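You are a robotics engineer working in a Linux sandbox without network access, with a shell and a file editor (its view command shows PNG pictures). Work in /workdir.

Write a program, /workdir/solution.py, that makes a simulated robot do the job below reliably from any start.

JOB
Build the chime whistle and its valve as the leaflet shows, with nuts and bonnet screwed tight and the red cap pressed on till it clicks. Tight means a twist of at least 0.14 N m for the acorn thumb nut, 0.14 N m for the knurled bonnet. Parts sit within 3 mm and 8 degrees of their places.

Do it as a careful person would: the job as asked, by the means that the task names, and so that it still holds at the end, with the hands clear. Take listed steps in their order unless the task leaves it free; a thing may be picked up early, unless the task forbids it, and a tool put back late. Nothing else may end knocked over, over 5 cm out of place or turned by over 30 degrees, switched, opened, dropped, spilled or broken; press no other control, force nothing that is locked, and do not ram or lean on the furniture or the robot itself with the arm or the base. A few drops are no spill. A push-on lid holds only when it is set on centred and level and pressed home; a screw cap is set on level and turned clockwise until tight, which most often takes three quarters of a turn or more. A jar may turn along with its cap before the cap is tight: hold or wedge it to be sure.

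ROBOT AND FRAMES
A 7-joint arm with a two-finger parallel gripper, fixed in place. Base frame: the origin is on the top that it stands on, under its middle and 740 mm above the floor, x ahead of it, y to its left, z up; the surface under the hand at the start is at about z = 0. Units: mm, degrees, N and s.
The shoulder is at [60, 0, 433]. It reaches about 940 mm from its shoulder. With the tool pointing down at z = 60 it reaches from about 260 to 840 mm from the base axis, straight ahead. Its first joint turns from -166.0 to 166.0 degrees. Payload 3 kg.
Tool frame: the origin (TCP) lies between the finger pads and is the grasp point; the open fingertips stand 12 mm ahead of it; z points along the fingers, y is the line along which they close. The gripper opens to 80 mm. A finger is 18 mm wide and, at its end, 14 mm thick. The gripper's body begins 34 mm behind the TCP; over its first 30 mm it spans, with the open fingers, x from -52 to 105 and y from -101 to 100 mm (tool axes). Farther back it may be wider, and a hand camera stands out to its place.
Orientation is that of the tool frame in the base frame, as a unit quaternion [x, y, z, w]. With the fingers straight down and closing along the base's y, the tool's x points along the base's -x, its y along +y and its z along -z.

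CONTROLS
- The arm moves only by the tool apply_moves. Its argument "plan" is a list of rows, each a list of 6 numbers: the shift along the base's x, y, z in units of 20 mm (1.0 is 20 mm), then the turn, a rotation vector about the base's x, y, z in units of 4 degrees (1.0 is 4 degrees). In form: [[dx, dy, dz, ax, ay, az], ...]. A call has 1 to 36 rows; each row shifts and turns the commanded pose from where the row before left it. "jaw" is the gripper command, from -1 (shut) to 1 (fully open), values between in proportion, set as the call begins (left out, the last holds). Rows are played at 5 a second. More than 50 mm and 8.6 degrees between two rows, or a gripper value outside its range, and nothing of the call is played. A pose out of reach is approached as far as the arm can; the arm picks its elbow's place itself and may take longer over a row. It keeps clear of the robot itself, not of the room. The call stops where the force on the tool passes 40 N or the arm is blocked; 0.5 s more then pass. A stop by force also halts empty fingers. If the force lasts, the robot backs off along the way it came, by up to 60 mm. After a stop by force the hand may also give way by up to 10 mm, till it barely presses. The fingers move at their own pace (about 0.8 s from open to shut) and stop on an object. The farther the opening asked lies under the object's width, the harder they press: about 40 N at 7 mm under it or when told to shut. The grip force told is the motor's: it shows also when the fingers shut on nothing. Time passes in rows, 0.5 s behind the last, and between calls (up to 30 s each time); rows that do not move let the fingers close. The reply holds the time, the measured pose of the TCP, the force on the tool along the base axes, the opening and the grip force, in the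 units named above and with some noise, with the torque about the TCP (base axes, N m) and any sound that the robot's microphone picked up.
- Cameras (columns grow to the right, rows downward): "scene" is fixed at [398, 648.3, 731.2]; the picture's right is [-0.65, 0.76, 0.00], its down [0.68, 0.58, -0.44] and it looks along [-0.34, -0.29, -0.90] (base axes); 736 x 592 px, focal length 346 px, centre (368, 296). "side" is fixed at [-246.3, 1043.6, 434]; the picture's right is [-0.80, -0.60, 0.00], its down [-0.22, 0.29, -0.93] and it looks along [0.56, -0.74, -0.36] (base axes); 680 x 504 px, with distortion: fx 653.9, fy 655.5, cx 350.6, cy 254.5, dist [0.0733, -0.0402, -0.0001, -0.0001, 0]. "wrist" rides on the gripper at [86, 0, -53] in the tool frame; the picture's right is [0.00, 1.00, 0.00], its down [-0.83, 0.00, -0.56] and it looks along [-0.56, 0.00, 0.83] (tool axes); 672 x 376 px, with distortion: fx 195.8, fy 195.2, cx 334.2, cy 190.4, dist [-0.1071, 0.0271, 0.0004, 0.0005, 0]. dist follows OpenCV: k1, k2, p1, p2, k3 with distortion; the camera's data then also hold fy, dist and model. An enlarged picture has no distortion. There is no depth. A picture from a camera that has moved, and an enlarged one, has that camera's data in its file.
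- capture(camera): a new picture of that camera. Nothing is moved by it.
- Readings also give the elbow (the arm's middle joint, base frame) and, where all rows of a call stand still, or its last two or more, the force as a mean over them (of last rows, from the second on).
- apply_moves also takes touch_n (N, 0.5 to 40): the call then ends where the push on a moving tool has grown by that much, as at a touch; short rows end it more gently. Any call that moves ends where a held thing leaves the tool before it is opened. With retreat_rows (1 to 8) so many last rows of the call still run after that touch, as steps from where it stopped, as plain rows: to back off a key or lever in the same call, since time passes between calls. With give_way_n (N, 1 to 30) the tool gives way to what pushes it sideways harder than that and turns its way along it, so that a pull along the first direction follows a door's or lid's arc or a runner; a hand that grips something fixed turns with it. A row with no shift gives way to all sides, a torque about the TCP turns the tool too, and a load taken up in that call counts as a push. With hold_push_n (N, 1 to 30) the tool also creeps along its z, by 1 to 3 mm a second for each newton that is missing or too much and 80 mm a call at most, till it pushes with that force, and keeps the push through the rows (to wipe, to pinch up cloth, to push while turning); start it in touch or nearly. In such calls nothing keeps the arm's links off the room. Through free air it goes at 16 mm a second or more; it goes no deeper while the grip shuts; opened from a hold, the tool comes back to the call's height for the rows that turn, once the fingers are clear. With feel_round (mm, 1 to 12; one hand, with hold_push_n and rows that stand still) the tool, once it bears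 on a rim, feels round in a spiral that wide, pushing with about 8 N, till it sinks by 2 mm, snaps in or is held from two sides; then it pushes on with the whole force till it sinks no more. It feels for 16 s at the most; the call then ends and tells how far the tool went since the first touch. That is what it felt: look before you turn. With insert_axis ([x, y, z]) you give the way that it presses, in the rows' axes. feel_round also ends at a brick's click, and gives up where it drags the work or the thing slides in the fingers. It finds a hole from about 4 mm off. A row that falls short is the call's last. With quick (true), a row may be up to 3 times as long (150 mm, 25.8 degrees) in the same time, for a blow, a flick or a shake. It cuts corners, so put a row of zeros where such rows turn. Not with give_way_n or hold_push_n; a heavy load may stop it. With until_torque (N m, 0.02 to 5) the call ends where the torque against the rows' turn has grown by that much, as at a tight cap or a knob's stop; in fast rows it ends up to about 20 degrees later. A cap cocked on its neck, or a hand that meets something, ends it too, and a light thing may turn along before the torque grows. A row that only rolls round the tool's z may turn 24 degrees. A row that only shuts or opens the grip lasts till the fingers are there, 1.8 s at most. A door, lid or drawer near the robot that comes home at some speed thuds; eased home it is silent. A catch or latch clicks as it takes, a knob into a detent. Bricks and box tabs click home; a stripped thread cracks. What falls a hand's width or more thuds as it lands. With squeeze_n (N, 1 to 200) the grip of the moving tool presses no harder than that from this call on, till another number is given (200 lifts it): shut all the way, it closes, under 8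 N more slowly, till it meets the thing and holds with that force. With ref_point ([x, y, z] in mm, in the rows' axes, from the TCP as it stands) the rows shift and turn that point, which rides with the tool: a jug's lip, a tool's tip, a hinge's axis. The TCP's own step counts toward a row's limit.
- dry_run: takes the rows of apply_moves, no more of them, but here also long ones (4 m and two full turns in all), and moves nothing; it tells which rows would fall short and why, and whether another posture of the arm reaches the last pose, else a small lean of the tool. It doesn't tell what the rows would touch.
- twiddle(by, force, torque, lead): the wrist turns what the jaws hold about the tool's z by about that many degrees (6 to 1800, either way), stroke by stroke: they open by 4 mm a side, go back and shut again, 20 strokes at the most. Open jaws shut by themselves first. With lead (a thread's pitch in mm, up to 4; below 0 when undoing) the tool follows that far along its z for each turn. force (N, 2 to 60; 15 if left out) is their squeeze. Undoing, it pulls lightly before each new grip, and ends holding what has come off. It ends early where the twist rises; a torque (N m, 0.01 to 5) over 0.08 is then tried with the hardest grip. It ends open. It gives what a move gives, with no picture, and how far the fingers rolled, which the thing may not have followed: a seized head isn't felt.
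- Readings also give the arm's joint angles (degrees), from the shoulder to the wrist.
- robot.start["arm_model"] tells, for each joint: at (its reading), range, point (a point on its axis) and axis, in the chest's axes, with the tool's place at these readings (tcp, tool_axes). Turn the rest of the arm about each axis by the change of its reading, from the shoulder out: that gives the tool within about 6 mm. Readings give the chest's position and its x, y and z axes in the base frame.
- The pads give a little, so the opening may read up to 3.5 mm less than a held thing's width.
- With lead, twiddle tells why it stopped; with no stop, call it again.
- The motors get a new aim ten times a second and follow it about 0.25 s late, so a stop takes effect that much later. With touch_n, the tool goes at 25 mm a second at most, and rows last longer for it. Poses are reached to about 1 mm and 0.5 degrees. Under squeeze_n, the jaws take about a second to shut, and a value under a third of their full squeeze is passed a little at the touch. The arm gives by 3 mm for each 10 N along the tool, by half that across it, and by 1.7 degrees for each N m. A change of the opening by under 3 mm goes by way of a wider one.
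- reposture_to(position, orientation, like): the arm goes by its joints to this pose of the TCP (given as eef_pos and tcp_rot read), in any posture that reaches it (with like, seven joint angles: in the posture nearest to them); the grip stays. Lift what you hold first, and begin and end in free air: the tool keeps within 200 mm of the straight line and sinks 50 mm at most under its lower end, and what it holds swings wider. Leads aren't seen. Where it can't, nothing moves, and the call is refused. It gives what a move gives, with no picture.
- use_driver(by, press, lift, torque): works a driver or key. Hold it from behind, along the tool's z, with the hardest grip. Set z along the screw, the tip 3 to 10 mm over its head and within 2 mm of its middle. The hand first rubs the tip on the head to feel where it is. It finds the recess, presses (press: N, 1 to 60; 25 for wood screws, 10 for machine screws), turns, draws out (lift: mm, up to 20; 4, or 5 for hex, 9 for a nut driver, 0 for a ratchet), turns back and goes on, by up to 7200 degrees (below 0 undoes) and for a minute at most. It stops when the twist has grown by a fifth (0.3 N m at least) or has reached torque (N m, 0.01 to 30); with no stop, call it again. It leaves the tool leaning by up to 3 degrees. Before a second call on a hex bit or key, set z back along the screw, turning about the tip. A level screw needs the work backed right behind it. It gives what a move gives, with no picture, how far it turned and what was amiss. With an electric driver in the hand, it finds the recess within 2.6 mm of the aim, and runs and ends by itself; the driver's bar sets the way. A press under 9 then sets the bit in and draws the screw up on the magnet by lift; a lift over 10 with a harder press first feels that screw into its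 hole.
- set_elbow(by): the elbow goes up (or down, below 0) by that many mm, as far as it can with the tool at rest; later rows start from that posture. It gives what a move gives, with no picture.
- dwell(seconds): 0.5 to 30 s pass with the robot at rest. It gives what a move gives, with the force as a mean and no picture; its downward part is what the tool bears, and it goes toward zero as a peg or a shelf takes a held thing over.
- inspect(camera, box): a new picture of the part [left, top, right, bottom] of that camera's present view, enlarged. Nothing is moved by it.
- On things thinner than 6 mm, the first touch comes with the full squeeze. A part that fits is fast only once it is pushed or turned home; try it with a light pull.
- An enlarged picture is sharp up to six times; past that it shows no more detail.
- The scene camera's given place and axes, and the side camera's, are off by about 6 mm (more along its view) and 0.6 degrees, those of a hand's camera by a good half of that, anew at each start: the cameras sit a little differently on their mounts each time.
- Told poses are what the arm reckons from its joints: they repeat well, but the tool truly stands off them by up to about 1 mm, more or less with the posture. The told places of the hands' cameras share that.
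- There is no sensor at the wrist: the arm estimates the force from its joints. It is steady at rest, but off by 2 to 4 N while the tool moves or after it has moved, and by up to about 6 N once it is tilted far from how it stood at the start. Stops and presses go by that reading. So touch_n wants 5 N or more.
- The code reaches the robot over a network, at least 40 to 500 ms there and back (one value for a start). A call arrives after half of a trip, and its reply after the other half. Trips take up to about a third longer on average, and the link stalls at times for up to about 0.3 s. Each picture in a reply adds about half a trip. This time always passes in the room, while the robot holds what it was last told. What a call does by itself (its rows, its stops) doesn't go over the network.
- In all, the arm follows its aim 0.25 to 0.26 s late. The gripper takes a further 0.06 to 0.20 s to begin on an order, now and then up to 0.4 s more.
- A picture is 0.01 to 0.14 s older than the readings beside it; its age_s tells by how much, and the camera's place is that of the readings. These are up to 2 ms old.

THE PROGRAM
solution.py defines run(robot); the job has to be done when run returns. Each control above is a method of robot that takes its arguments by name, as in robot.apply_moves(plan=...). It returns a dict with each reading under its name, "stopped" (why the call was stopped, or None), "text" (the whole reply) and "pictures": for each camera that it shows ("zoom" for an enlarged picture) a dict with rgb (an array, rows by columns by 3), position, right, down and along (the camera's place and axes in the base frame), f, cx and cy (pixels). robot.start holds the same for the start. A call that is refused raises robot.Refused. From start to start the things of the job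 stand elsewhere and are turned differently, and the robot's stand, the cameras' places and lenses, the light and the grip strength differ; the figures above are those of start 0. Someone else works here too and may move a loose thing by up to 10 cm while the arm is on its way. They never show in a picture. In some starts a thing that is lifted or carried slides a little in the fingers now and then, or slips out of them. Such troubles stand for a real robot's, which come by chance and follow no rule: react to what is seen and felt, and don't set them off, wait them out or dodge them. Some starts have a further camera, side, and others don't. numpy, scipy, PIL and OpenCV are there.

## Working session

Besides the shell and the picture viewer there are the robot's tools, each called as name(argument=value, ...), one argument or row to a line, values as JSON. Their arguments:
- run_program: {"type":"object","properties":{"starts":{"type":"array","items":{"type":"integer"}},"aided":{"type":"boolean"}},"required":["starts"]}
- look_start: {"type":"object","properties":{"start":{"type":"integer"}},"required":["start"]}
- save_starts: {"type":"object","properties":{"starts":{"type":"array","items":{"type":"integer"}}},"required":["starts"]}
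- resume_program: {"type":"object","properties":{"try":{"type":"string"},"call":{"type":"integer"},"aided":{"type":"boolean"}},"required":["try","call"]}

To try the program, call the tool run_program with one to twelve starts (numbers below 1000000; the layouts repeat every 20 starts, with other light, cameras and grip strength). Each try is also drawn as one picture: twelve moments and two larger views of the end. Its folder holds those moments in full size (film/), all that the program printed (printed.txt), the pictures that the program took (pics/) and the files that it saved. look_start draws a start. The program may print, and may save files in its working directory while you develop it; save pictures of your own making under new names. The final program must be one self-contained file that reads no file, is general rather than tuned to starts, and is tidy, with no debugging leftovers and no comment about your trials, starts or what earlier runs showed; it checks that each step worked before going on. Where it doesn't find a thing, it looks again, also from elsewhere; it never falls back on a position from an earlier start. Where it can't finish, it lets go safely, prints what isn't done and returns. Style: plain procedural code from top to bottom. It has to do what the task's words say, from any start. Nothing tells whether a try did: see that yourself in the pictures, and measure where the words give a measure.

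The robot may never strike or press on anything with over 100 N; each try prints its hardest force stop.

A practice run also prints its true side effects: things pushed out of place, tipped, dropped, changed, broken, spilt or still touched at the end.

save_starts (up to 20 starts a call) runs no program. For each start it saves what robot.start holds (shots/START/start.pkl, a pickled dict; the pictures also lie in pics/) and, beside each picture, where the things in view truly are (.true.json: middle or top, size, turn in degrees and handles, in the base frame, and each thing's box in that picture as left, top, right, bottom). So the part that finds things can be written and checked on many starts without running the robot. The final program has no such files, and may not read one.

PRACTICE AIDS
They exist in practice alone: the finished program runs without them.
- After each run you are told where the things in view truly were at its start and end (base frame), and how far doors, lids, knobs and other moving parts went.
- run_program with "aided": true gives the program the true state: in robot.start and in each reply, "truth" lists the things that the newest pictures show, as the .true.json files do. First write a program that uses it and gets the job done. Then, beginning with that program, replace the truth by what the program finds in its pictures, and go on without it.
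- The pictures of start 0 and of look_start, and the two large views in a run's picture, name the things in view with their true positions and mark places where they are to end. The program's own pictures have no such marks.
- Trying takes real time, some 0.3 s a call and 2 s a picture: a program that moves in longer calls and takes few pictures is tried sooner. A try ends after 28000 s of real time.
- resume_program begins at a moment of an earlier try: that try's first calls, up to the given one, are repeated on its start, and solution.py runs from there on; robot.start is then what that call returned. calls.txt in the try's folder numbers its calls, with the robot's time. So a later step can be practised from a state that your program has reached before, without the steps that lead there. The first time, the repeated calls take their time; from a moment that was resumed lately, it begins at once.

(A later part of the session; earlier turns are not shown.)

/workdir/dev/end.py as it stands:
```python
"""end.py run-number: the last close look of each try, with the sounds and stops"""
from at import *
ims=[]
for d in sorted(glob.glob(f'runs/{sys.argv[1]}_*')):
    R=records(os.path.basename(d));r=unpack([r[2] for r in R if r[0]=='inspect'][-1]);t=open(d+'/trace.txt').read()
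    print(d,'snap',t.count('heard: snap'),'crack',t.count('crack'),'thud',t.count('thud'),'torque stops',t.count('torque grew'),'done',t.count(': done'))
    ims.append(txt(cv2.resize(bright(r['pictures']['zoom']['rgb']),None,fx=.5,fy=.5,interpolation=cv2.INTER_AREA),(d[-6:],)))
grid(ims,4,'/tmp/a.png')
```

run_program(
  starts=[233,237,253,257,239,246,243,249],
  aided=true,
)

```text
start 233: the program ran to its end; ended at 665 s after 288 calls; force stops 0; side effects: none; picture: runs/029_start233/film.png
truly, at the start (base frame, mm): whistle manifold middle [263.0, -400.0, 70.0], turned -19.0 degrees; small steam chamber middle [158.0, -162.0, 21.0], turned 168.0 degrees; small whistle spindle middle [421.0, -52.0, 39.0], turned 94.0 degrees; small whistle bell middle [125.0, -234.0, 23.0], turned 169.0 degrees; middle steam chamber middle [361.0, -88.0, 21.0], turned 119.0 degrees; middle whistle spindle middle [299.0, 47.0, 35.0], turned -141.0 degrees; middle whistle bell middle [380.0, -254.0, 29.0], turned 177.0 degrees; large steam chamber middle [240.0, 57.0, 11.0], turned -88.0 degrees; large whistle spindle middle [387.0, 28.0, 42.0], turned -6.0 degrees; large whistle bell middle [242.0, -16.0, 46.0], turned -20.0 degrees; valve spring middle [362.0, -601.0, 25.0], turned 25.0 degrees; valve plunger middle [148.0, -530.0, 22.0], turned -20.0 degrees; acorn thumb nut middle [450.0, -755.0, 23.0], turned -144.0 degrees; acorn thumb nut middle [187.0, -715.0, 23.0], turned 87.0 degrees; acorn thumb nut middle [478.0, -667.0, 8.0], turned 82.0 degrees; knurled bonnet middle [483.0, -724.0, 13.0], turned 96.0 degrees
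truly, at the end (base frame, mm): whistle manifold middle [263.0, -400.0, 70.0], turned -19.0 degrees; small steam chamber middle [176.0, -370.0, 43.0], turned 82.0 degrees; small whistle spindle middle [176.0, -370.0, 73.0], turned 37.0 degrees; small whistle bell middle [125.0, -234.0, 23.0], turned 169.0 degrees; middle steam chamber middle [229.0, -388.0, 43.0], turned 67.0 degrees; middle whistle spindle middle [229.0, -388.0, 79.0], turned 35.0 degrees; middle whistle bell middle [378.0, -256.0, 29.0], turned 167.0 degrees; large steam chamber middle [288.0, -408.0, 43.0], turned -10.0 degrees; large whistle spindle middle [402.0, -226.0, 20.0], turned 6.0 degrees; large whistle bell middle [236.0, -12.0, 46.0], turned -22.0 degrees; valve spring middle [362.0, -601.0, 25.0], turned 25.0 degrees; valve plunger middle [148.0, -530.0, 22.0], turned -20.0 degrees; acorn thumb nut middle [450.0, -755.0, 23.0], turned -144.0 degrees; acorn thumb nut middle [187.0, -715.0, 23.0], turned 87.0 degrees; acorn thumb nut middle [478.0, -667.0, 8.0], turned 82.0 degrees; knurled bonnet middle [483.0, -724.0, 13.0], turned 96.0 degrees
[176 345s] large spindle: the large spindle slipped out of the fingers
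[195 402s] large spindle: the large spindle is not where it was
[204 432s] large spindle: the large spindle is not where it was
[225 520s] large spindle: the large spindle was not gripped
[240 557s] large spindle: the large spindle is not where it was
[255 593s] large spindle: the large spindle was not gripped
[269 623s] large spindle: the large spindle is not where it was
[284 660s] large spindle: the large spindle was not gripped
[284 660s] Stopping: dev: too many tries. Not done: large spindle, small bell, middle bell, large bell, nut on the small bell, nut on the middle bell, nut on the large bell, spring, plunger, bonnet, red cap.
[287 665s] end, real 904 cpu 217

start 237: the program ran to its end; ended at 1187 s after 636 calls; force stops 0; side effects: none; picture: runs/029_start237/film.png
truly, at the start (base frame, mm): whistle manifold middle [190.0, 379.0, 70.0], turned 5.0 degrees; small steam chamber middle [376.0, 538.0, 11.0], turned -63.0 degrees; small whistle spindle middle [147.0, 724.0, 29.0], turned -112.0 degrees; small whistle bell middle [253.0, 502.0, 23.0], turned 4.0 degrees; middle steam chamber middle [280.0, 688.0, 21.0], turned -139.0 degrees; middle whistle spindle middle [493.0, 692.0, 35.0], turned -152.0 degrees; middle whistle bell middle [397.0, 719.0, 39.0], turned 75.0 degrees; large steam chamber middle [195.0, 497.0, 11.0], turned -105.0 degrees; large whistle spindle middle [344.0, 607.0, 52.0], turned -102.0 degrees; large whistle bell middle [394.0, 399.0, 36.0], turned 53.0 degrees; valve spring middle [405.0, 456.0, 15.0], turned -121.0 degrees; valve plunger middle [237.0, 58.0, 32.0], turned -104.0 degrees; acorn thumb nut middle [499.0, 124.0, 8.0], turned -64.0 degrees; acorn thumb nut middle [524.0, 98.0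, 13.0], turned 61.0 degrees; acorn thumb nut middle [334.0, -26.0, 13.0], turned -178.0 degrees; knurled bonnet middle [411.0, 182.0, 27.0], turned -170.0 degrees
truly, at the end (base frame, mm): whistle manifold middle [189.0, 379.0, 70.0], turned 5.0 degrees; small steam chamber middle [98.0, 371.0, 42.0], turned -63.0 degrees; small whistle spindle middle [98.0, 371.0, 72.0], turned -136.0 degrees; small whistle bell middle [98.0, 371.0, 83.0], turned -5.0 degrees; middle steam chamber middle [154.0, 376.0, 42.0], turned -153.0 degrees; middle whistle spindle middle [154.0, 376.0, 79.0], turned 132.0 degrees; middle whistle bell middle [154.0, 376.0, 90.0], turned 69.0 degrees; large steam chamber middle [215.0, 381.0, 42.0], turned -121.0 degrees; large whistle spindle middle [215.0, 381.0, 86.0], turned -108.0 degrees; large whistle bell middle [215.0, 381.0, 97.0], turned 61.0 degrees; valve spring middle [281.0, 386.0, 59.0], turned -99.0 degrees; valve plunger middle [281.0, 386.0, 88.0], turned 58.0 degrees; acorn thumb nut middle [215.0, 381.0, 145.0], turned 178.0 degrees; acorn thumb nut middle [98.0, 371.0, 118.0], turned 102.0 degrees; acorn thumb nut middle [154.0, 376.0, 131.0], turned -121.0 degrees; knurled bonnet middle [281.0, 387.0, 73.0], turned 177.0 degrees
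[636 1186s] end, real 1900 cpu 148

start 253: the program ran to its end; ended at 1213 s after 666 calls; force stops 0; side effects: none; picture: runs/029_start253/film.png
truly, at the start (base frame, mm): whistle manifold middle [263.0, -400.0, 70.0], turned -19.0 degrees; small steam chamber middle [158.0, -162.0, 21.0], turned 168.0 degrees; small whistle spindle middle [421.0, -52.0, 39.0], turned 94.0 degrees; small whistle bell middle [125.0, -234.0, 23.0], turned 169.0 degrees; middle steam chamber middle [361.0, -88.0, 21.0], turned 119.0 degrees; middle whistle spindle middle [299.0, 47.0, 35.0], turned -141.0 degrees; middle whistle bell middle [380.0, -254.0, 29.0], turned 177.0 degrees; large steam chamber middle [240.0, 57.0, 11.0], turned -88.0 degrees; large whistle spindle middle [387.0, 28.0, 42.0], turned -6.0 degrees; large whistle bell middle [242.0, -16.0, 46.0], turned -20.0 degrees; valve spring middle [362.0, -601.0, 25.0], turned 25.0 degrees; valve plunger middle [148.0, -530.0, 22.0], turned -20.0 degrees; acorn thumb nut middle [450.0, -755.0, 23.0], turned -144.0 degrees; acorn thumb nut middle [187.0, -715.0, 23.0], turned 87.0 degrees; acorn thumb nut middle [478.0, -667.0, 8.0], turned 82.0 degrees; knurled bonnet middle [483.0, -724.0, 13.0], turned 96.0 degrees
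truly, at the end (base frame, mm): whistle manifold middle [263.0, -399.0, 70.0], turned -20.0 degrees; small steam chamber middle [177.0, -368.0, 42.0], turned 80.0 degrees; small whistle spindle middle [177.0, -368.0, 72.0], turned 33.0 degrees; small whistle bell middle [177.0, -368.0, 83.0], turned 157.0 degrees; middle steam chamber middle [230.0, -387.0, 42.0], turned 66.0 degrees; middle whistle spindle middle [230.0, -387.0, 79.0], turned 32.0 degrees; middle whistle bell middle [229.0, -387.0, 90.0], turned 144.0 degrees; large steam chamber middle [288.0, -408.0, 42.0], turned -10.0 degrees; large whistle spindle middle [287.0, -408.0, 86.0], turned -78.0 degrees; large whistle bell middle [288.0, -408.0, 97.0], turned 154.0 degrees; valve spring middle [350.0, -430.0, 59.0], turned -87.0 degrees; valve plunger middle [350.0, -430.0, 88.0], turned -99.0 degrees; acorn thumb nut middle [229.0, -387.0, 131.0], turned 48.0 degrees; acorn thumb nut middle [177.0, -368.0, 118.0], turned 72.0 degrees; acorn thumb nut middle [288.0, -408.0, 145.0], turned -171.0 degrees; knurled bonnet middle [350.0, -430.0, 73.0], turned 152.0 degrees
[627 1155s] red cap: the cap was not gripped
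[664 1213s] end, real 1902 cpu 163

start 257: the program ran to its end; ended at 1326 s after 650 calls; force stops 0; side effects: none; picture: runs/029_start257/film.png
truly, at the start (base frame, mm): whistle manifold middle [190.0, 379.0, 70.0], turned 5.0 degrees; small steam chamber middle [376.0, 538.0, 11.0], turned -63.0 degrees; small whistle spindle middle [147.0, 724.0, 29.0], turned -112.0 degrees; small whistle bell middle [253.0, 502.0, 23.0], turned 4.0 degrees; middle steam chamber middle [280.0, 688.0, 21.0], turned -139.0 degrees; middle whistle spindle middle [493.0, 692.0, 35.0], turned -152.0 degrees; middle whistle bell middle [397.0, 719.0, 39.0], turned 75.0 degrees; large steam chamber middle [195.0, 497.0, 11.0], turned -105.0 degrees; large whistle spindle middle [344.0, 607.0, 52.0], turned -102.0 degrees; large whistle bell middle [394.0, 399.0, 36.0], turned 53.0 degrees; valve spring middle [405.0, 456.0, 15.0], turned -121.0 degrees; valve plunger middle [237.0, 58.0, 32.0], turned -104.0 degrees; acorn thumb nut middle [499.0, 124.0, 8.0], turned -64.0 degrees; acorn thumb nut middle [524.0, 98.0, 13.0], turned 61.0 degrees; acorn thumb nut middle [334.0, -26.0, 13.0], turned -178.0 degrees; knurled bonnet middle [411.0, 182.0, 27.0], turned -170.0 degrees
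truly, at the end (base frame, mm): whistle manifold middle [190.0, 379.0, 70.0], turned 5.0 degrees; small steam chamber middle [98.0, 371.0, 42.0], turned -64.0 degrees; small whistle spindle middle [98.0, 372.0, 72.0], turned -115.0 degrees; small whistle bell middle [98.0, 371.0, 83.0], turned -5.0 degrees; middle steam chamber middle [154.0, 376.0, 42.0], turned -152.0 degrees; middle whistle spindle middle [154.0, 376.0, 79.0], turned 133.0 degrees; middle whistle bell middle [154.0, 376.0, 90.0], turned 69.0 degrees; large steam chamber middle [216.0, 382.0, 42.0], turned -120.0 degrees; large whistle spindle middle [215.0, 381.0, 86.0], turned -108.0 degrees; large whistle bell middle [216.0, 382.0, 97.0], turned 61.0 degrees; valve spring middle [281.0, 387.0, 59.0], turned -99.0 degrees; valve plunger middle [281.0, 387.0, 88.0], turned 59.0 degrees; acorn thumb nut middle [216.0, 381.0, 145.0], turned 175.0 degrees; acorn thumb nut middle [98.0, 371.0, 118.0], turned 100.0 degrees; acorn thumb nut middle [154.0, 376.0, 131.0], turned -33.0 degrees; knurled bonnet middle [281.0, 387.0, 73.0], turned 178.0 degrees
[650 1326s] end, real 2051 cpu 148

start 239: the program ran to its end; ended at 1268 s after 545 calls; force stops 0; side effects: none; picture: runs/029_start239/film.png
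truly, at the start (base frame, mm): whistle manifold middle [237.0, 364.0, 70.0], turned -180.0 degrees; small steam chamber middle [107.0, 500.0, 11.0], turned 40.0 degrees; small whistle spindle middle [396.0, 671.0, 39.0], turned -90.0 degrees; small whistle bell middle [242.0, 642.0, 33.0], turned 99.0 degrees; middle steam chamber middle [123.0, 642.0, 11.0], turned -66.0 degrees; middle whistle spindle middle [474.0, 655.0, 45.0], turned 130.0 degrees; middle whistle bell middle [314.0, 788.0, 29.0], turned -19.0 degrees; large steam chamber middle [191.0, 503.0, 11.0], turned 113.0 degrees; large whistle spindle middle [214.0, 823.0, 42.0], turned 110.0 degrees; large whistle bell middle [182.0, 277.0, 36.0], turned 142.0 degrees; valve spring middle [387.0, -13.0, 25.0], turned 102.0 degrees; valve plunger middle [310.0, -2.0, 32.0], turned 82.0 degrees; acorn thumb nut middle [344.0, -107.0, 13.0], turned 155.0 degrees; acorn thumb nut middle [258.0, -52.0, 23.0], turned -109.0 degrees; acorn thumb nut middle [369.0, 178.0, 23.0], turned -104.0 degrees; knurled bonnet middle [253.0, 49.0, 27.0], turned -63.0 degrees
truly, at the end (base frame, mm): whistle manifold middle [237.0, 364.0, 70.0], turned -180.0 degrees; small steam chamber middle [329.0, 364.0, 43.0], turned 11.0 degrees; small whistle spindle middle [328.0, 365.0, 73.0], turned -99.0 degrees; small whistle bell middle [281.0, 644.0, 23.0], turned 143.0 degrees; middle steam chamber middle [272.0, 364.0, 43.0], turned -101.0 degrees; middle whistle spindle middle [273.0, 364.0, 79.0], turned 100.0 degrees; middle whistle bell middle [314.0, 788.0, 29.0], turned -19.0 degrees; large steam chamber middle [210.0, 364.0, 43.0], turned 107.0 degrees; large whistle spindle middle [211.0, 364.0, 86.0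], turned -88.0 degrees; large whistle bell middle [182.0, 277.0, 36.0], turned 142.0 degrees; valve spring middle [387.0, -13.0, 25.0], turned 102.0 degrees; valve plunger middle [310.0, -2.0, 32.0], turned 82.0 degrees; acorn thumb nut middle [344.0, -107.0, 13.0], turned 155.0 degrees; acorn thumb nut middle [258.0, -52.0, 23.0], turned -109.0 degrees; acorn thumb nut middle [369.0, 178.0, 23.0], turned -104.0 degrees; knurled bonnet middle [253.0, 49.0, 27.0], turned -63.0 degrees
[89 200s] small chamber: the cap slipped out of the fingers
[126 255s] middle chamber: the middle chamber was not gripped
[142 278s] middle chamber: the middle chamber slipped out of the fingers
[224 381s] middle spindle: the middle spindle slipped out of the fingers
[353 583s] large spindle: the large spindle slipped out of the fingers
[392 639s] small bell: the small bell slipped out of the fingers
[416 716s] small bell: the small bell could not be approached
[437 808s] small bell: the small bell could not be approached
[458 902s] small bell: the small bell could not be approached
[479 986s] small bell: the small bell could not be approached
[500 1069s] small bell: the small bell could not be approached
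[521 1164s] small bell: the small bell could not be approached
[542 1256s] small bell: the small bell could not be approached
[542 1256s] Stopping: dev: too many tries. Not done: small bell, middle bell, large bell, nut on the small bell, nut on the middle bell, nut on the large bell, spring, plunger, bonnet, red cap.
[545 1268s] end, real 1615 cpu 519

start 246: the program ran to its end; ended at 1613 s after 776 calls; force stops 0; side effects: none; picture: runs/029_start246/film.png
truly, at the start (base frame, mm): whistle manifold middle [370.0, 204.0, 70.0], turned -82.0 degrees; small steam chamber middle [219.0, 230.0, 11.0], turned 95.0 degrees; small whistle spindle middle [214.0, 410.0, 39.0], turned 12.0 degrees; small whistle bell middle [301.0, 595.0, 33.0], turned -78.0 degrees; middle steam chamber middle [146.0, 349.0, 11.0], turned 116.0 degrees; middle whistle spindle middle [530.0, 441.0, 35.0], turned -175.0 degrees; middle whistle bell middle [386.0, 382.0, 39.0], turned 138.0 degrees; large steam chamber middle [225.0, 612.0, 21.0], turned -35.0 degrees; large whistle spindle middle [318.0, 661.0, 42.0], turned -165.0 degrees; large whistle bell middle [517.0, 481.0, 19.0], turned -113.0 degrees; valve spring middle [153.0, 102.0, 15.0], turned 64.0 degrees; valve plunger middle [203.0, -249.0, 22.0], turned 106.0 degrees; acorn thumb nut middle [388.0, -239.0, 13.0], turned 0.0 degrees; acorn thumb nut middle [279.0, 36.0, 13.0], turned 54.0 degrees; acorn thumb nut middle [371.0, -132.0, 23.0], turned 159.0 degrees; knurled bonnet middle [447.0, -111.0, 27.0], turned 174.0 degrees
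truly, at the end (base frame, mm): whistle manifold middle [369.0, 205.0, 70.0], turned -83.0 degrees; small steam chamber middle [358.0, 296.0, 42.0], turned 39.0 degrees; small whistle spindle middle [358.0, 296.0, 72.0], turned -7.0 degrees; small whistle bell middle [358.0, 296.0, 83.0], turned -100.0 degrees; middle steam chamber middle [365.0, 240.0, 42.0], turned 87.0 degrees; middle whistle spindle middle [365.0, 241.0, 79.0], turned -111.0 degrees; middle whistle bell middle [365.0, 240.0, 90.0], turned 150.0 degrees; large steam chamber middle [373.0, 180.0, 42.0], turned -78.0 degrees; large whistle spindle middle [373.0, 179.0, 86.0], turned 157.0 degrees; large whistle bell middle [373.0, 179.0, 97.0], turned -132.0 degrees; valve spring middle [380.0, 114.0, 59.0], turned -27.0 degrees; valve plunger middle [380.0, 114.0, 88.0], turned -179.0 degrees; acorn thumb nut middle [373.0, 179.0, 145.0], turned 55.0 degrees; acorn thumb nut middle [358.0, 296.0, 118.0], turned -44.0 degrees; acorn thumb nut middle [365.0, 241.0, 131.0], turned -165.0 degrees; knurled bonnet middle [381.0, 114.0, 73.0], turned 36.0 degrees
[85 217s] small chamber: the small chamber was not gripped
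[198 403s] middle spindle: the middle spindle slipped out of the fingers
[375 730s] nut on the small bell: the nut slipped out of the fingers
[391 760s] nut on the small bell: the nut slipped out of the fingers
[650 1317s] bonnet: the bonnet has shifted in the fingers
[651 1318s] bonnet: the bonnet slipped out of the fingers
[775 1613s] end, real 2433 cpu 235

start 243: the program ran to its end; ended at 1289 s after 639 calls; force stops 0; side effects: none; picture: runs/029_start243/film.png
truly, at the start (base frame, mm): whistle manifold middle [309.0, 364.0, 70.0], turned 1.0 degrees; small steam chamber middle [149.0, 596.0, 11.0], turned 127.0 degrees; small whistle spindle middle [306.0, 731.0, 29.0], turned -68.0 degrees; small whistle bell middle [373.0, 548.0, 33.0], turned -125.0 degrees; middle steam chamber middle [450.0, 558.0, 21.0], turned 105.0 degrees; middle whistle spindle middle [259.0, 748.0, 35.0], turned 62.0 degrees; middle whistle bell middle [513.0, 594.0, 29.0], turned 129.0 degrees; large steam chamber middle [279.0, 576.0, 21.0], turned -103.0 degrees; large whistle spindle middle [173.0, 708.0, 42.0], turned 154.0 degrees; large whistle bell middle [500.0, 710.0, 36.0], turned -167.0 degrees; valve spring middle [275.0, 182.0, 15.0], turned 50.0 degrees; valve plunger middle [425.0, 181.0, 22.0], turned -77.0 degrees; acorn thumb nut middle [294.0, -81.0, 23.0], turned -110.0 degrees; acorn thumb nut middle [439.0, 56.0, 23.0], turned -56.0 degrees; acorn thumb nut middle [384.0, 96.0, 23.0], turned 137.0 degrees; knurled bonnet middle [254.0, 125.0, 17.0], turned 176.0 degrees
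truly, at the end (base frame, mm): whistle manifold middle [309.0, 364.0, 70.0], turned 1.0 degrees; small steam chamber middle [217.0, 362.0, 42.0], turned -116.0 degrees; small whistle spindle middle [217.0, 363.0, 72.0], turned -67.0 degrees; small whistle bell middle [217.0, 362.0, 83.0], turned -159.0 degrees; middle steam chamber middle [273.0, 363.0, 42.0], turned 135.0 degrees; middle whistle spindle middle [273.0, 363.0, 79.0], turned 40.0 degrees; middle whistle bell middle [273.0, 363.0, 90.0], turned 128.0 degrees; large steam chamber middle [335.0, 364.0, 42.0], turned -118.0 degrees; large whistle spindle middle [335.0, 364.0, 86.0], turned 129.0 degrees; large whistle bell middle [335.0, 364.0, 97.0], turned 10.0 degrees; valve spring middle [401.0, 365.0, 59.0], turned 37.0 degrees; valve plunger middle [401.0, 365.0, 88.0], turned -33.0 degrees; acorn thumb nut middle [273.0, 363.0, 131.0], turned -67.0 degrees; acorn thumb nut middle [335.0, 364.0, 145.0], turned -29.0 degrees; acorn thumb nut middle [217.0, 362.0, 118.0], turned -178.0 degrees; knurled bonnet middle [401.0, 365.0, 73.0], turned -161.0 degrees
[639 1289s] end, real 2078 cpu 128

start 249: the program ran to its end; ended at 1234 s after 660 calls; force stops 0; side effects: none; picture: runs/029_start249/film.png
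truly, at the start (base frame, mm): whistle manifold middle [440.0, -7.0, 70.0], turned 58.0 degrees; small steam chamber middle [599.0, 338.0, 21.0], turned 46.0 degrees; small whistle spindle middle [734.0, 330.0, 9.0], turned 131.0 degrees; small whistle bell middle [637.0, 195.0, 33.0], turned 27.0 degrees; middle steam chamber middle [452.0, 192.0, 11.0], turned 161.0 degrees; middle whistle spindle middle [692.0, 372.0, 35.0], turned -145.0 degrees; middle whistle bell middle [540.0, -60.0, 29.0], turned -16.0 degrees; large steam chamber middle [579.0, 168.0, 21.0], turned 139.0 degrees; large whistle spindle middle [767.0, 185.0, 52.0], turned -118.0 degrees; large whistle bell middle [340.0, 64.0, 36.0], turned -120.0 degrees; valve spring middle [235.0, -92.0, 25.0], turned 163.0 degrees; valve plunger middle [390.0, -295.0, 22.0], turned -172.0 degrees; acorn thumb nut middle [344.0, 134.0, 13.0], turned 129.0 degrees; acorn thumb nut middle [410.0, -339.0, 13.0], turned -92.0 degrees; acorn thumb nut middle [64.0, -265.0, 13.0], turned 98.0 degrees; knurled bonnet middle [199.0, -355.0, 17.0], turned -109.0 degrees
truly, at the end (base frame, mm): whistle manifold middle [440.0, -6.0, 70.0], turned 57.0 degrees; small steam chamber middle [390.0, -83.0, 42.0], turned -69.0 degrees; small whistle spindle middle [390.0, -83.0, 72.0], turned 111.0 degrees; small whistle bell middle [390.0, -83.0, 83.0], turned 14.0 degrees; middle steam chamber middle [421.0, -36.0, 42.0], turned 126.0 degrees; middle whistle spindle middle [421.0, -36.0, 79.0], turned -152.0 degrees; middle whistle bell middle [421.0, -36.0, 90.0], turned -19.0 degrees; large steam chamber middle [454.0, 16.0, 42.0], turned 129.0 degrees; large whistle spindle middle [455.0, 16.0, 86.0], turned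 -127.0 degrees; large whistle bell middle [454.0, 16.0, 97.0], turned -142.0 degrees; valve spring middle [490.0, 72.0, 59.0], turned 56.0 degrees; valve plunger middle [490.0, 72.0, 88.0], turned -32.0 degrees; acorn thumb nut middle [390.0, -83.0, 118.0], turned 150.0 degrees; acorn thumb nut middle [421.0, -36.0, 131.0], turned -5.0 degrees; acorn thumb nut middle [454.0, 16.0, 145.0], turned -42.0 degrees; knurled bonnet middle [490.0, 72.0, 73.0], turned -135.0 degrees
[418 734s] nut on the large bell: the nut slipped out of the fingers
[546 964s] bonnet: the bonnet slipped out of the fingers
[659 1234s] end, real 1959 cpu 159
```

```bash
cd /workdir; cat dev/cf.py dev/reconf.py dev/pics.py dev/tv.sh; for r in 233 239; do grep "##" runs/029_start$r/trace.txt | tail -20; done; dev/py dev/end.py 029
```

```text
"""cf.py run upto [word]: confirms, takes and holds of the step that contains call upto"""
from at import *
run=sys.argv[1];word=sys.argv[3] if len(sys.argv)>3 else ''
def hooks(m,rb):
    oc=m.confirm
    def confirm(cell,part):
        keep=pickle.dumps((dict(cell,robot=None),part))
        s=oc(cell,part)
        f=lambda p:p and (p['name'],middle(p).round(1).tolist(),p['axis'].round(2).tolist(),round(float(p['merit']),2))
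        T=[(t['centre'],t.get('tilt')) for t in rb.truth if np.linalg.norm(np.array(t['centre'])-middle(part))<25]
        print(rb.n,f(part),'->',f(s),T);open(f'/tmp/c_{rb.n}.pkl','wb').write(keep)
        return s
    m.confirm=confirm
    ot=m.take
    def take(cell,part,plan):
        ot(cell,part,plan);h=cell['held'];print('take',rb.n,plan['key'],h['foot'].round(1),h['axis'].round(2),h['look']['foot'].round(1),h['look']['axis'].round(2),round(h['look']['support'],2))
    m.take=take
    oh=m.check_hold
    def ch(cell):
        s=oh(cell);h=cell['held'];print('hold',rb.n,round(s,1),h['foot'].round(1),h['axis'].round(2),round(h['look']['support'],2));return s
    m.check_hold=ch
cell_at(run,int(sys.argv[2]),hooks=hooks)
"""reconf.py run from to: chains the recorded confirms through the present code"""
from at import *
run=sys.argv[1];a,b=int(sys.argv[2]),int(sys.argv[3]);R=records(run);prev=None;ims=[]
for n,keep,s,T in pickle.load(open(f'/tmp/confs_{run}.pkl','rb')):
    if not a<=n<=b: continue
    c,part=pickle.loads(keep);k=[i for i,p in enumerate(c['loose']) if p is part][0]
    if prev is not None and prev['name']==part['name'] and np.linalg.norm(middle(prev)-middle(part))<15: part=c['loose'][k]=prev
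    v=view_at(run,n,c,R);core.look_at=lambda *a:v;t=time.time();prev=s2=core.confirm(c,part);im=bright(v['rgb'])
    f=lambda p:p and (middle(p).round(1).tolist(),p['axis'].round(2).tolist(),round(float(p['merit']),2))
    print(n,part['name'],'old',f(s),'new',f(s2),s2 and (s2.get('leaning'),len(s2['views']),round(surface(s2)[:,2].min(),1)),[(t['centre'],t.get('tilt')) for t in T],round(time.time()-t,1))
    if s2: dots(im,v,outline(SHAPES[s2['name']],s2['foot'],s2['axis'],v['p'])[0][::2],(255,255,0))
    ims.append(txt(cv2.resize(im,None,fx=.6,fy=.6,interpolation=cv2.INTER_AREA),(n,)))
grid(ims[:15],5,'/tmp/a.png')
"""pics.py run from to: all pictures taken between two calls"""
from at import *
run=sys.argv[1];a,b=int(sys.argv[2]),int(sys.argv[3])
R=records(run);ims=[]
for n,r in enumerate(R,1):
    if a<=n<=b and r[0] in('inspect','capture'):
        rep=unpack(r[2]);pic=list(rep['pictures'].values())[0]['rgb']
        s=420/max(pic.shape[:2])
        im=cv2.resize(bright(pic),None,fx=s,fy=s,interpolation=cv2.INTER_AREA)
        ims.append(txt(im,(n,)))
grid(ims,int(sys.argv[4]) if len(sys.argv)>4 else 4,'/tmp/a.png')
# tv.sh run from to
awk -v a=$2 -v b=$3 '$1+0>=a&&$1+0<=b{f=1} $1+0>b{f=0} f' /workdir/runs/$1/trace.txt | grep -v "inspect\|capture" | sed 's/apply_m plan=//; s/squeeze_n/sq/; s/until_torque/ut/;s/  */ /g; s/tim=[0-9.]* //; s/wri=[^]]*] //; s/; the commanded pose.*//; s/, / /g' | cut -c1-${W:-200}
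## small chamber: done
## middle chamber: done
## large chamber: done
## small spindle: done
## middle spindle: done
## large spindle: the large spindle slipped out of the fingers
## large spindle: the large spindle is not where it was
## large spindle: the large spindle is not where it was
## large spindle: the large spindle was not gripped
## large spindle: the large spindle is not where it was
## large spindle: the large spindle was not gripped
## large spindle: the large spindle is not where it was
## large spindle: the large spindle was not gripped
## Stopping: dev: too many tries. Not done: large spindle, small bell, middle bell, large bell, nut on the small bell, nut on the middle bell, nut on the large bell, spring, plunger, bonnet, red cap.
## end, real 904 cpu 217
## small chamber: done
## middle chamber: the middle chamber was not gripped
## middle chamber: the middle chamber slipped out of the fingers
## middle chamber: done
## large chamber: done
## small spindle: done
## middle spindle: the middle spindle slipped out of the fingers
## middle spindle: done
## large spindle: the large spindle slipped out of the fingers
## large spindle: done
## small bell: the small bell slipped out of the fingers
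## small bell: the small bell could not be approached
## small bell: the small bell could not be approached
## small bell: the small bell could not be approached
## small bell: the small bell could not be approached
## small bell: the small bell could not be approached
## small bell: the small bell could not be approached
## small bell: the small bell could not be approached
## Stopping: dev: too many tries. Not done: small bell, middle bell, large bell, nut on the small bell, nut on the middle bell, nut on the large bell, spring, plunger, bonnet, red cap.
## end, real 1615 cpu 519
runs/029_start233 snap 0 crack 0 thud 1 torque stops 0 done 5
runs/029_start237 snap 1 crack 0 thud 0 torque stops 8 done 16
runs/029_start239 snap 0 crack 0 thud 2 torque stops 0 done 6
runs/029_start243 snap 1 crack 0 thud 0 torque stops 9 done 16
runs/029_start246 snap 1 crack 0 thud 2 torque stops 8 done 16
runs/029_start249 snap 1 crack 0 thud 0 torque stops 8 done 16
runs/029_start253 snap 1 crack 0 thud 0 torque stops 8 done 16
runs/029_start257 snap 1 crack 0 thud 0 torque stops 8 done 16
```

View /workdir/runs/029_start233/film.png

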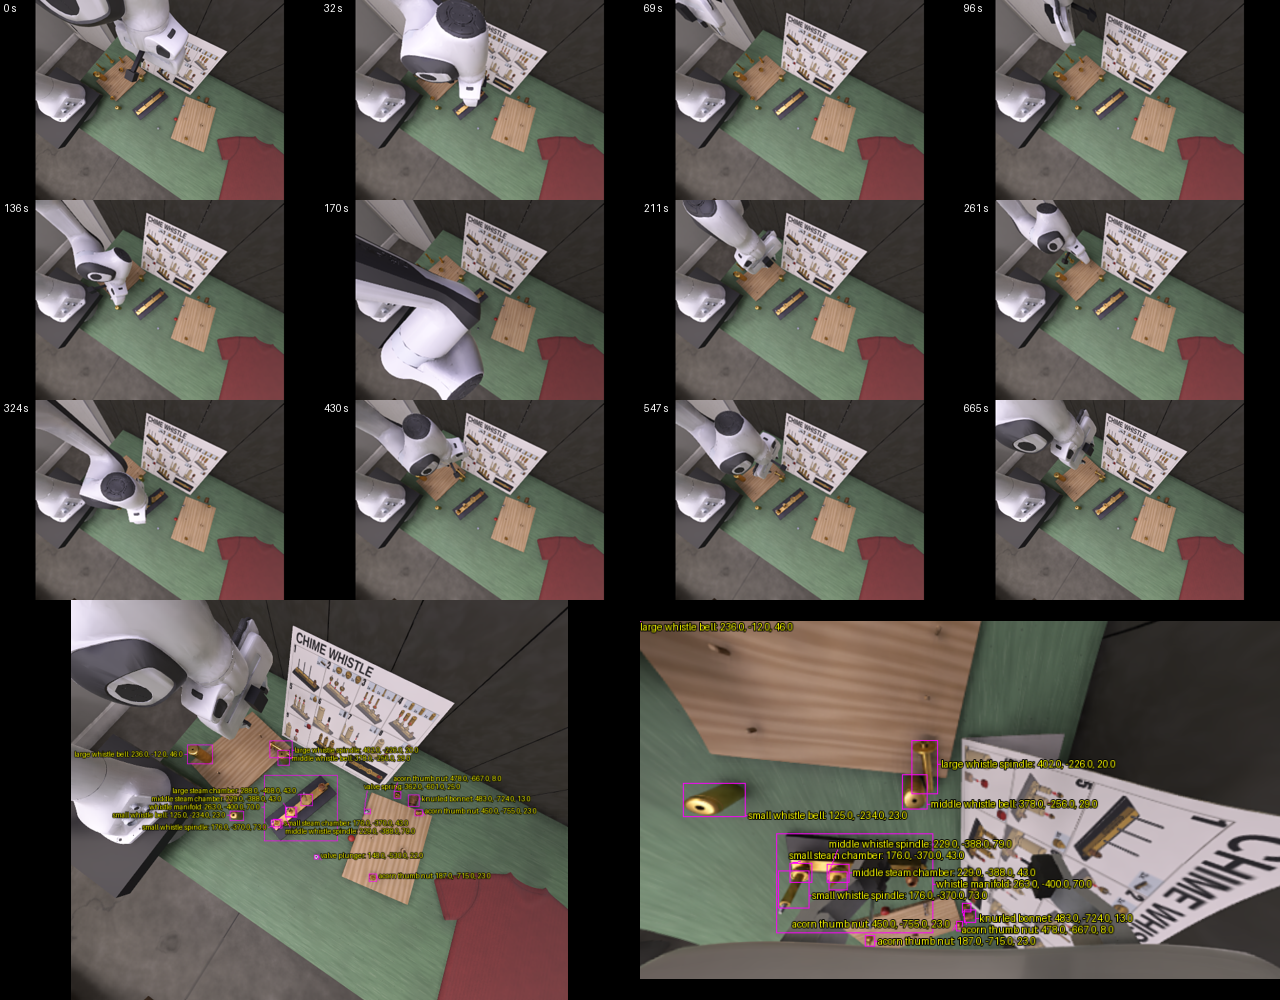

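```bash
cd /workdir; dev/py dev/cf.py 029_start233 284 2>&1 | tail -40; dev/py dev/pics.py 029_start233 176 284 6; W=170 sh dev/tv.sh 029_start233 216 226
```

```text
169 ('large spindle', [386.9, 28.1, 42.0], [-0.0, 0.0, 1.0], 0.93) -> ('large spindle', [387.0, 27.9, 42.0], [0.0, 0.0, 1.0], 0.76) [([387.0, 28.0, 42.0], 0)]
take 174 (0, (72, 13), 0, 0) [-0.8 -0.5 72.4] [ 0.  0. -1.] [-1.8 -0.6 74.2] [-0.03  0.   -1.  ] 0.79
large spindle: the large spindle slipped out of the fingers
192 ('large spindle', [413.4, -228.4, 22.2], [-0.17, -0.98, -0.14], 0.59) -> ('large spindle', [412.9, -227.2, 22.1], [-0.19, -0.97, -0.13], 0.57) [([413.0, -226.0, 19.0], 101)]
195 ('large spindle', [412.9, -227.2, 22.1], [-0.19, -0.97, -0.13], 0.57) -> None [([413.0, -226.0, 19.0], 101)]
large spindle: the large spindle is not where it was
204 ('large spindle', [412.9, -225.1, 22.3], [-0.19, -0.97, -0.14], 0.62) -> None [([413.0, -226.0, 19.0], 101)]
large spindle: the large spindle is not where it was
214 ('large spindle', [414.9, -226.6, 22.5], [-0.17, -0.98, -0.14], 0.69) -> ('large spindle', [412.9, -226.1, 23.0], [-0.21, -0.97, -0.16], 0.43) [([413.0, -226.0, 19.0], 101)]
217 ('large spindle', [412.9, -226.1, 23.0], [-0.21, -0.97, -0.16], 0.43) -> ('large spindle', [413.8, -226.4, 22.8], [-0.18, -0.97, -0.15], 0.59) [([413.0, -226.0, 19.0], 101)]
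220 ('large spindle', [413.8, -226.4, 22.8], [-0.18, -0.97, -0.15], 0.59) -> ('large spindle', [412.9, -227.6, 22.1], [-0.19, -0.97, -0.13], 0.56) [([413.0, -226.0, 19.0], 101)]
large spindle: the large spindle was not gripped
237 ('large spindle', [399.0, -227.3, 22.4], [0.07, -0.99, -0.14], 0.59) -> ('large spindle', [398.0, -228.1, 22.8], [0.06, -0.99, -0.15], 0.47) [([398.0, -227.0, 20.0], 101)]
240 ('large spindle', [398.0, -228.1, 22.8], [0.06, -0.99, -0.15], 0.47) -> None [([398.0, -227.0, 20.0], 101)]
large spindle: the large spindle is not where it was
250 ('large spindle', [398.3, -226.9, 22.2], [0.06, -0.99, -0.14], 0.63) -> ('large spindle', [397.7, -226.9, 22.3], [0.05, -0.99, -0.14], 0.63) [([398.0, -227.0, 20.0], 101)]
large spindle: the large spindle was not gripped
266 ('large spindle', [401.6, -226.5, 22.5], [0.07, -0.99, -0.14], 0.58) -> ('large spindle', [400.2, -227.3, 22.4], [0.04, -0.99, -0.12], 0.59) [([400.0, -227.0, 20.0], 101)]
269 ('large spindle', [400.2, -227.3, 22.4], [0.04, -0.99, -0.12], 0.59) -> None [([400.0, -227.0, 20.0], 101)]
large spindle: the large spindle is not where it was
279 ('large spindle', [401.8, -227.0, 22.4], [0.08, -0.99, -0.14], 0.58) -> ('large spindle', [399.9, -226.5, 22.3], [0.04, -0.99, -0.14], 0.67) [([400.0, -227.0, 20.0], 101)]
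large spindle: the large spindle was not gripped
216 repostu -> eef=[407.5 -217.0 144.3] for=[-0.4 -0.2 -2.1] ope=51.0 joi=[-50.5 18.0 15.9 147.4 -0.5 24.0 -151.9]
218 repostu -> eef=[384.0 -244.9 131.8] for=[-0.7 0.6 -0.3] ope=51.0 joi=[-26.6 19.4 -9.3 155.5 -2.6 0.1 -125.8]
219 4x[ -0. 0. -40. 0. 0. 0.] jaw=1.0 -> eef=[383.7 -244.3 92.3] for=[-0.2 -0.1 -2.0] ope=80.0 joi=[-28.0 27.8 -7.7 152.9 -2.9 -5.7 -124.9]
221 3x[ -1. -0.9 -49.3 -0.9 0.2 -0.5] -> eef=[382.8 -245.9 42.8] for=[-0.2 0.3 -1.4] ope=80.0 joi=[-27.8 38.3 -7.6 148.4 -2.9 -11.7 -123.3]
222 6x[ 0. 0. -16. 0. 0. 0.] touch_n=10 -> eef=[382.8 -245.7 26.6] for=[-0.5 0.5 -1.5] ope=80.0 joi=[-28.0 41.6 -7.3 146.7 -3.1 -13.3 -122.9]
223 1x[0. 0. 0. 0. 0. 0.] jaw=-1.0 -> eef=[383.2 -245.8 27.3] for=[2.3 0.0 -1.1] ope=42.2 joi=[-28.0 41.6 -7.3 146.8 -3.1 -13.8 -122.9]
224 1x[0. 0. 0. 0. 0. 0.] jaw=1.0 -> eef=[382.3 -245.4 26.8] for=[-0.2 0.6 -0.1] ope=80.0 joi=[-27.9 41.7 -7.3 146.9 -3.1 -13.9 -122.8]
225 4x[-0.2 0.1 50. 0. 0. 0. ] -> eef=[382.1 -245.3 76.8] for=[-0.2 0.0 -0.4] ope=80.0 joi=[-26.7 31.3 -9.0 151.9 -4.2 -8.6 -122.7]
## large spindle: the large spindle was not gripped
226 2x[ 0. 0. 20. 0. 0. 0.] -> eef=[381.8 -245.4 96.4] for=[-1.0 0.1 -0.5] ope=80.0 joi=[-26.1 27.2 -9.8 153.5 -4.6 -6.1 -122.7]
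```

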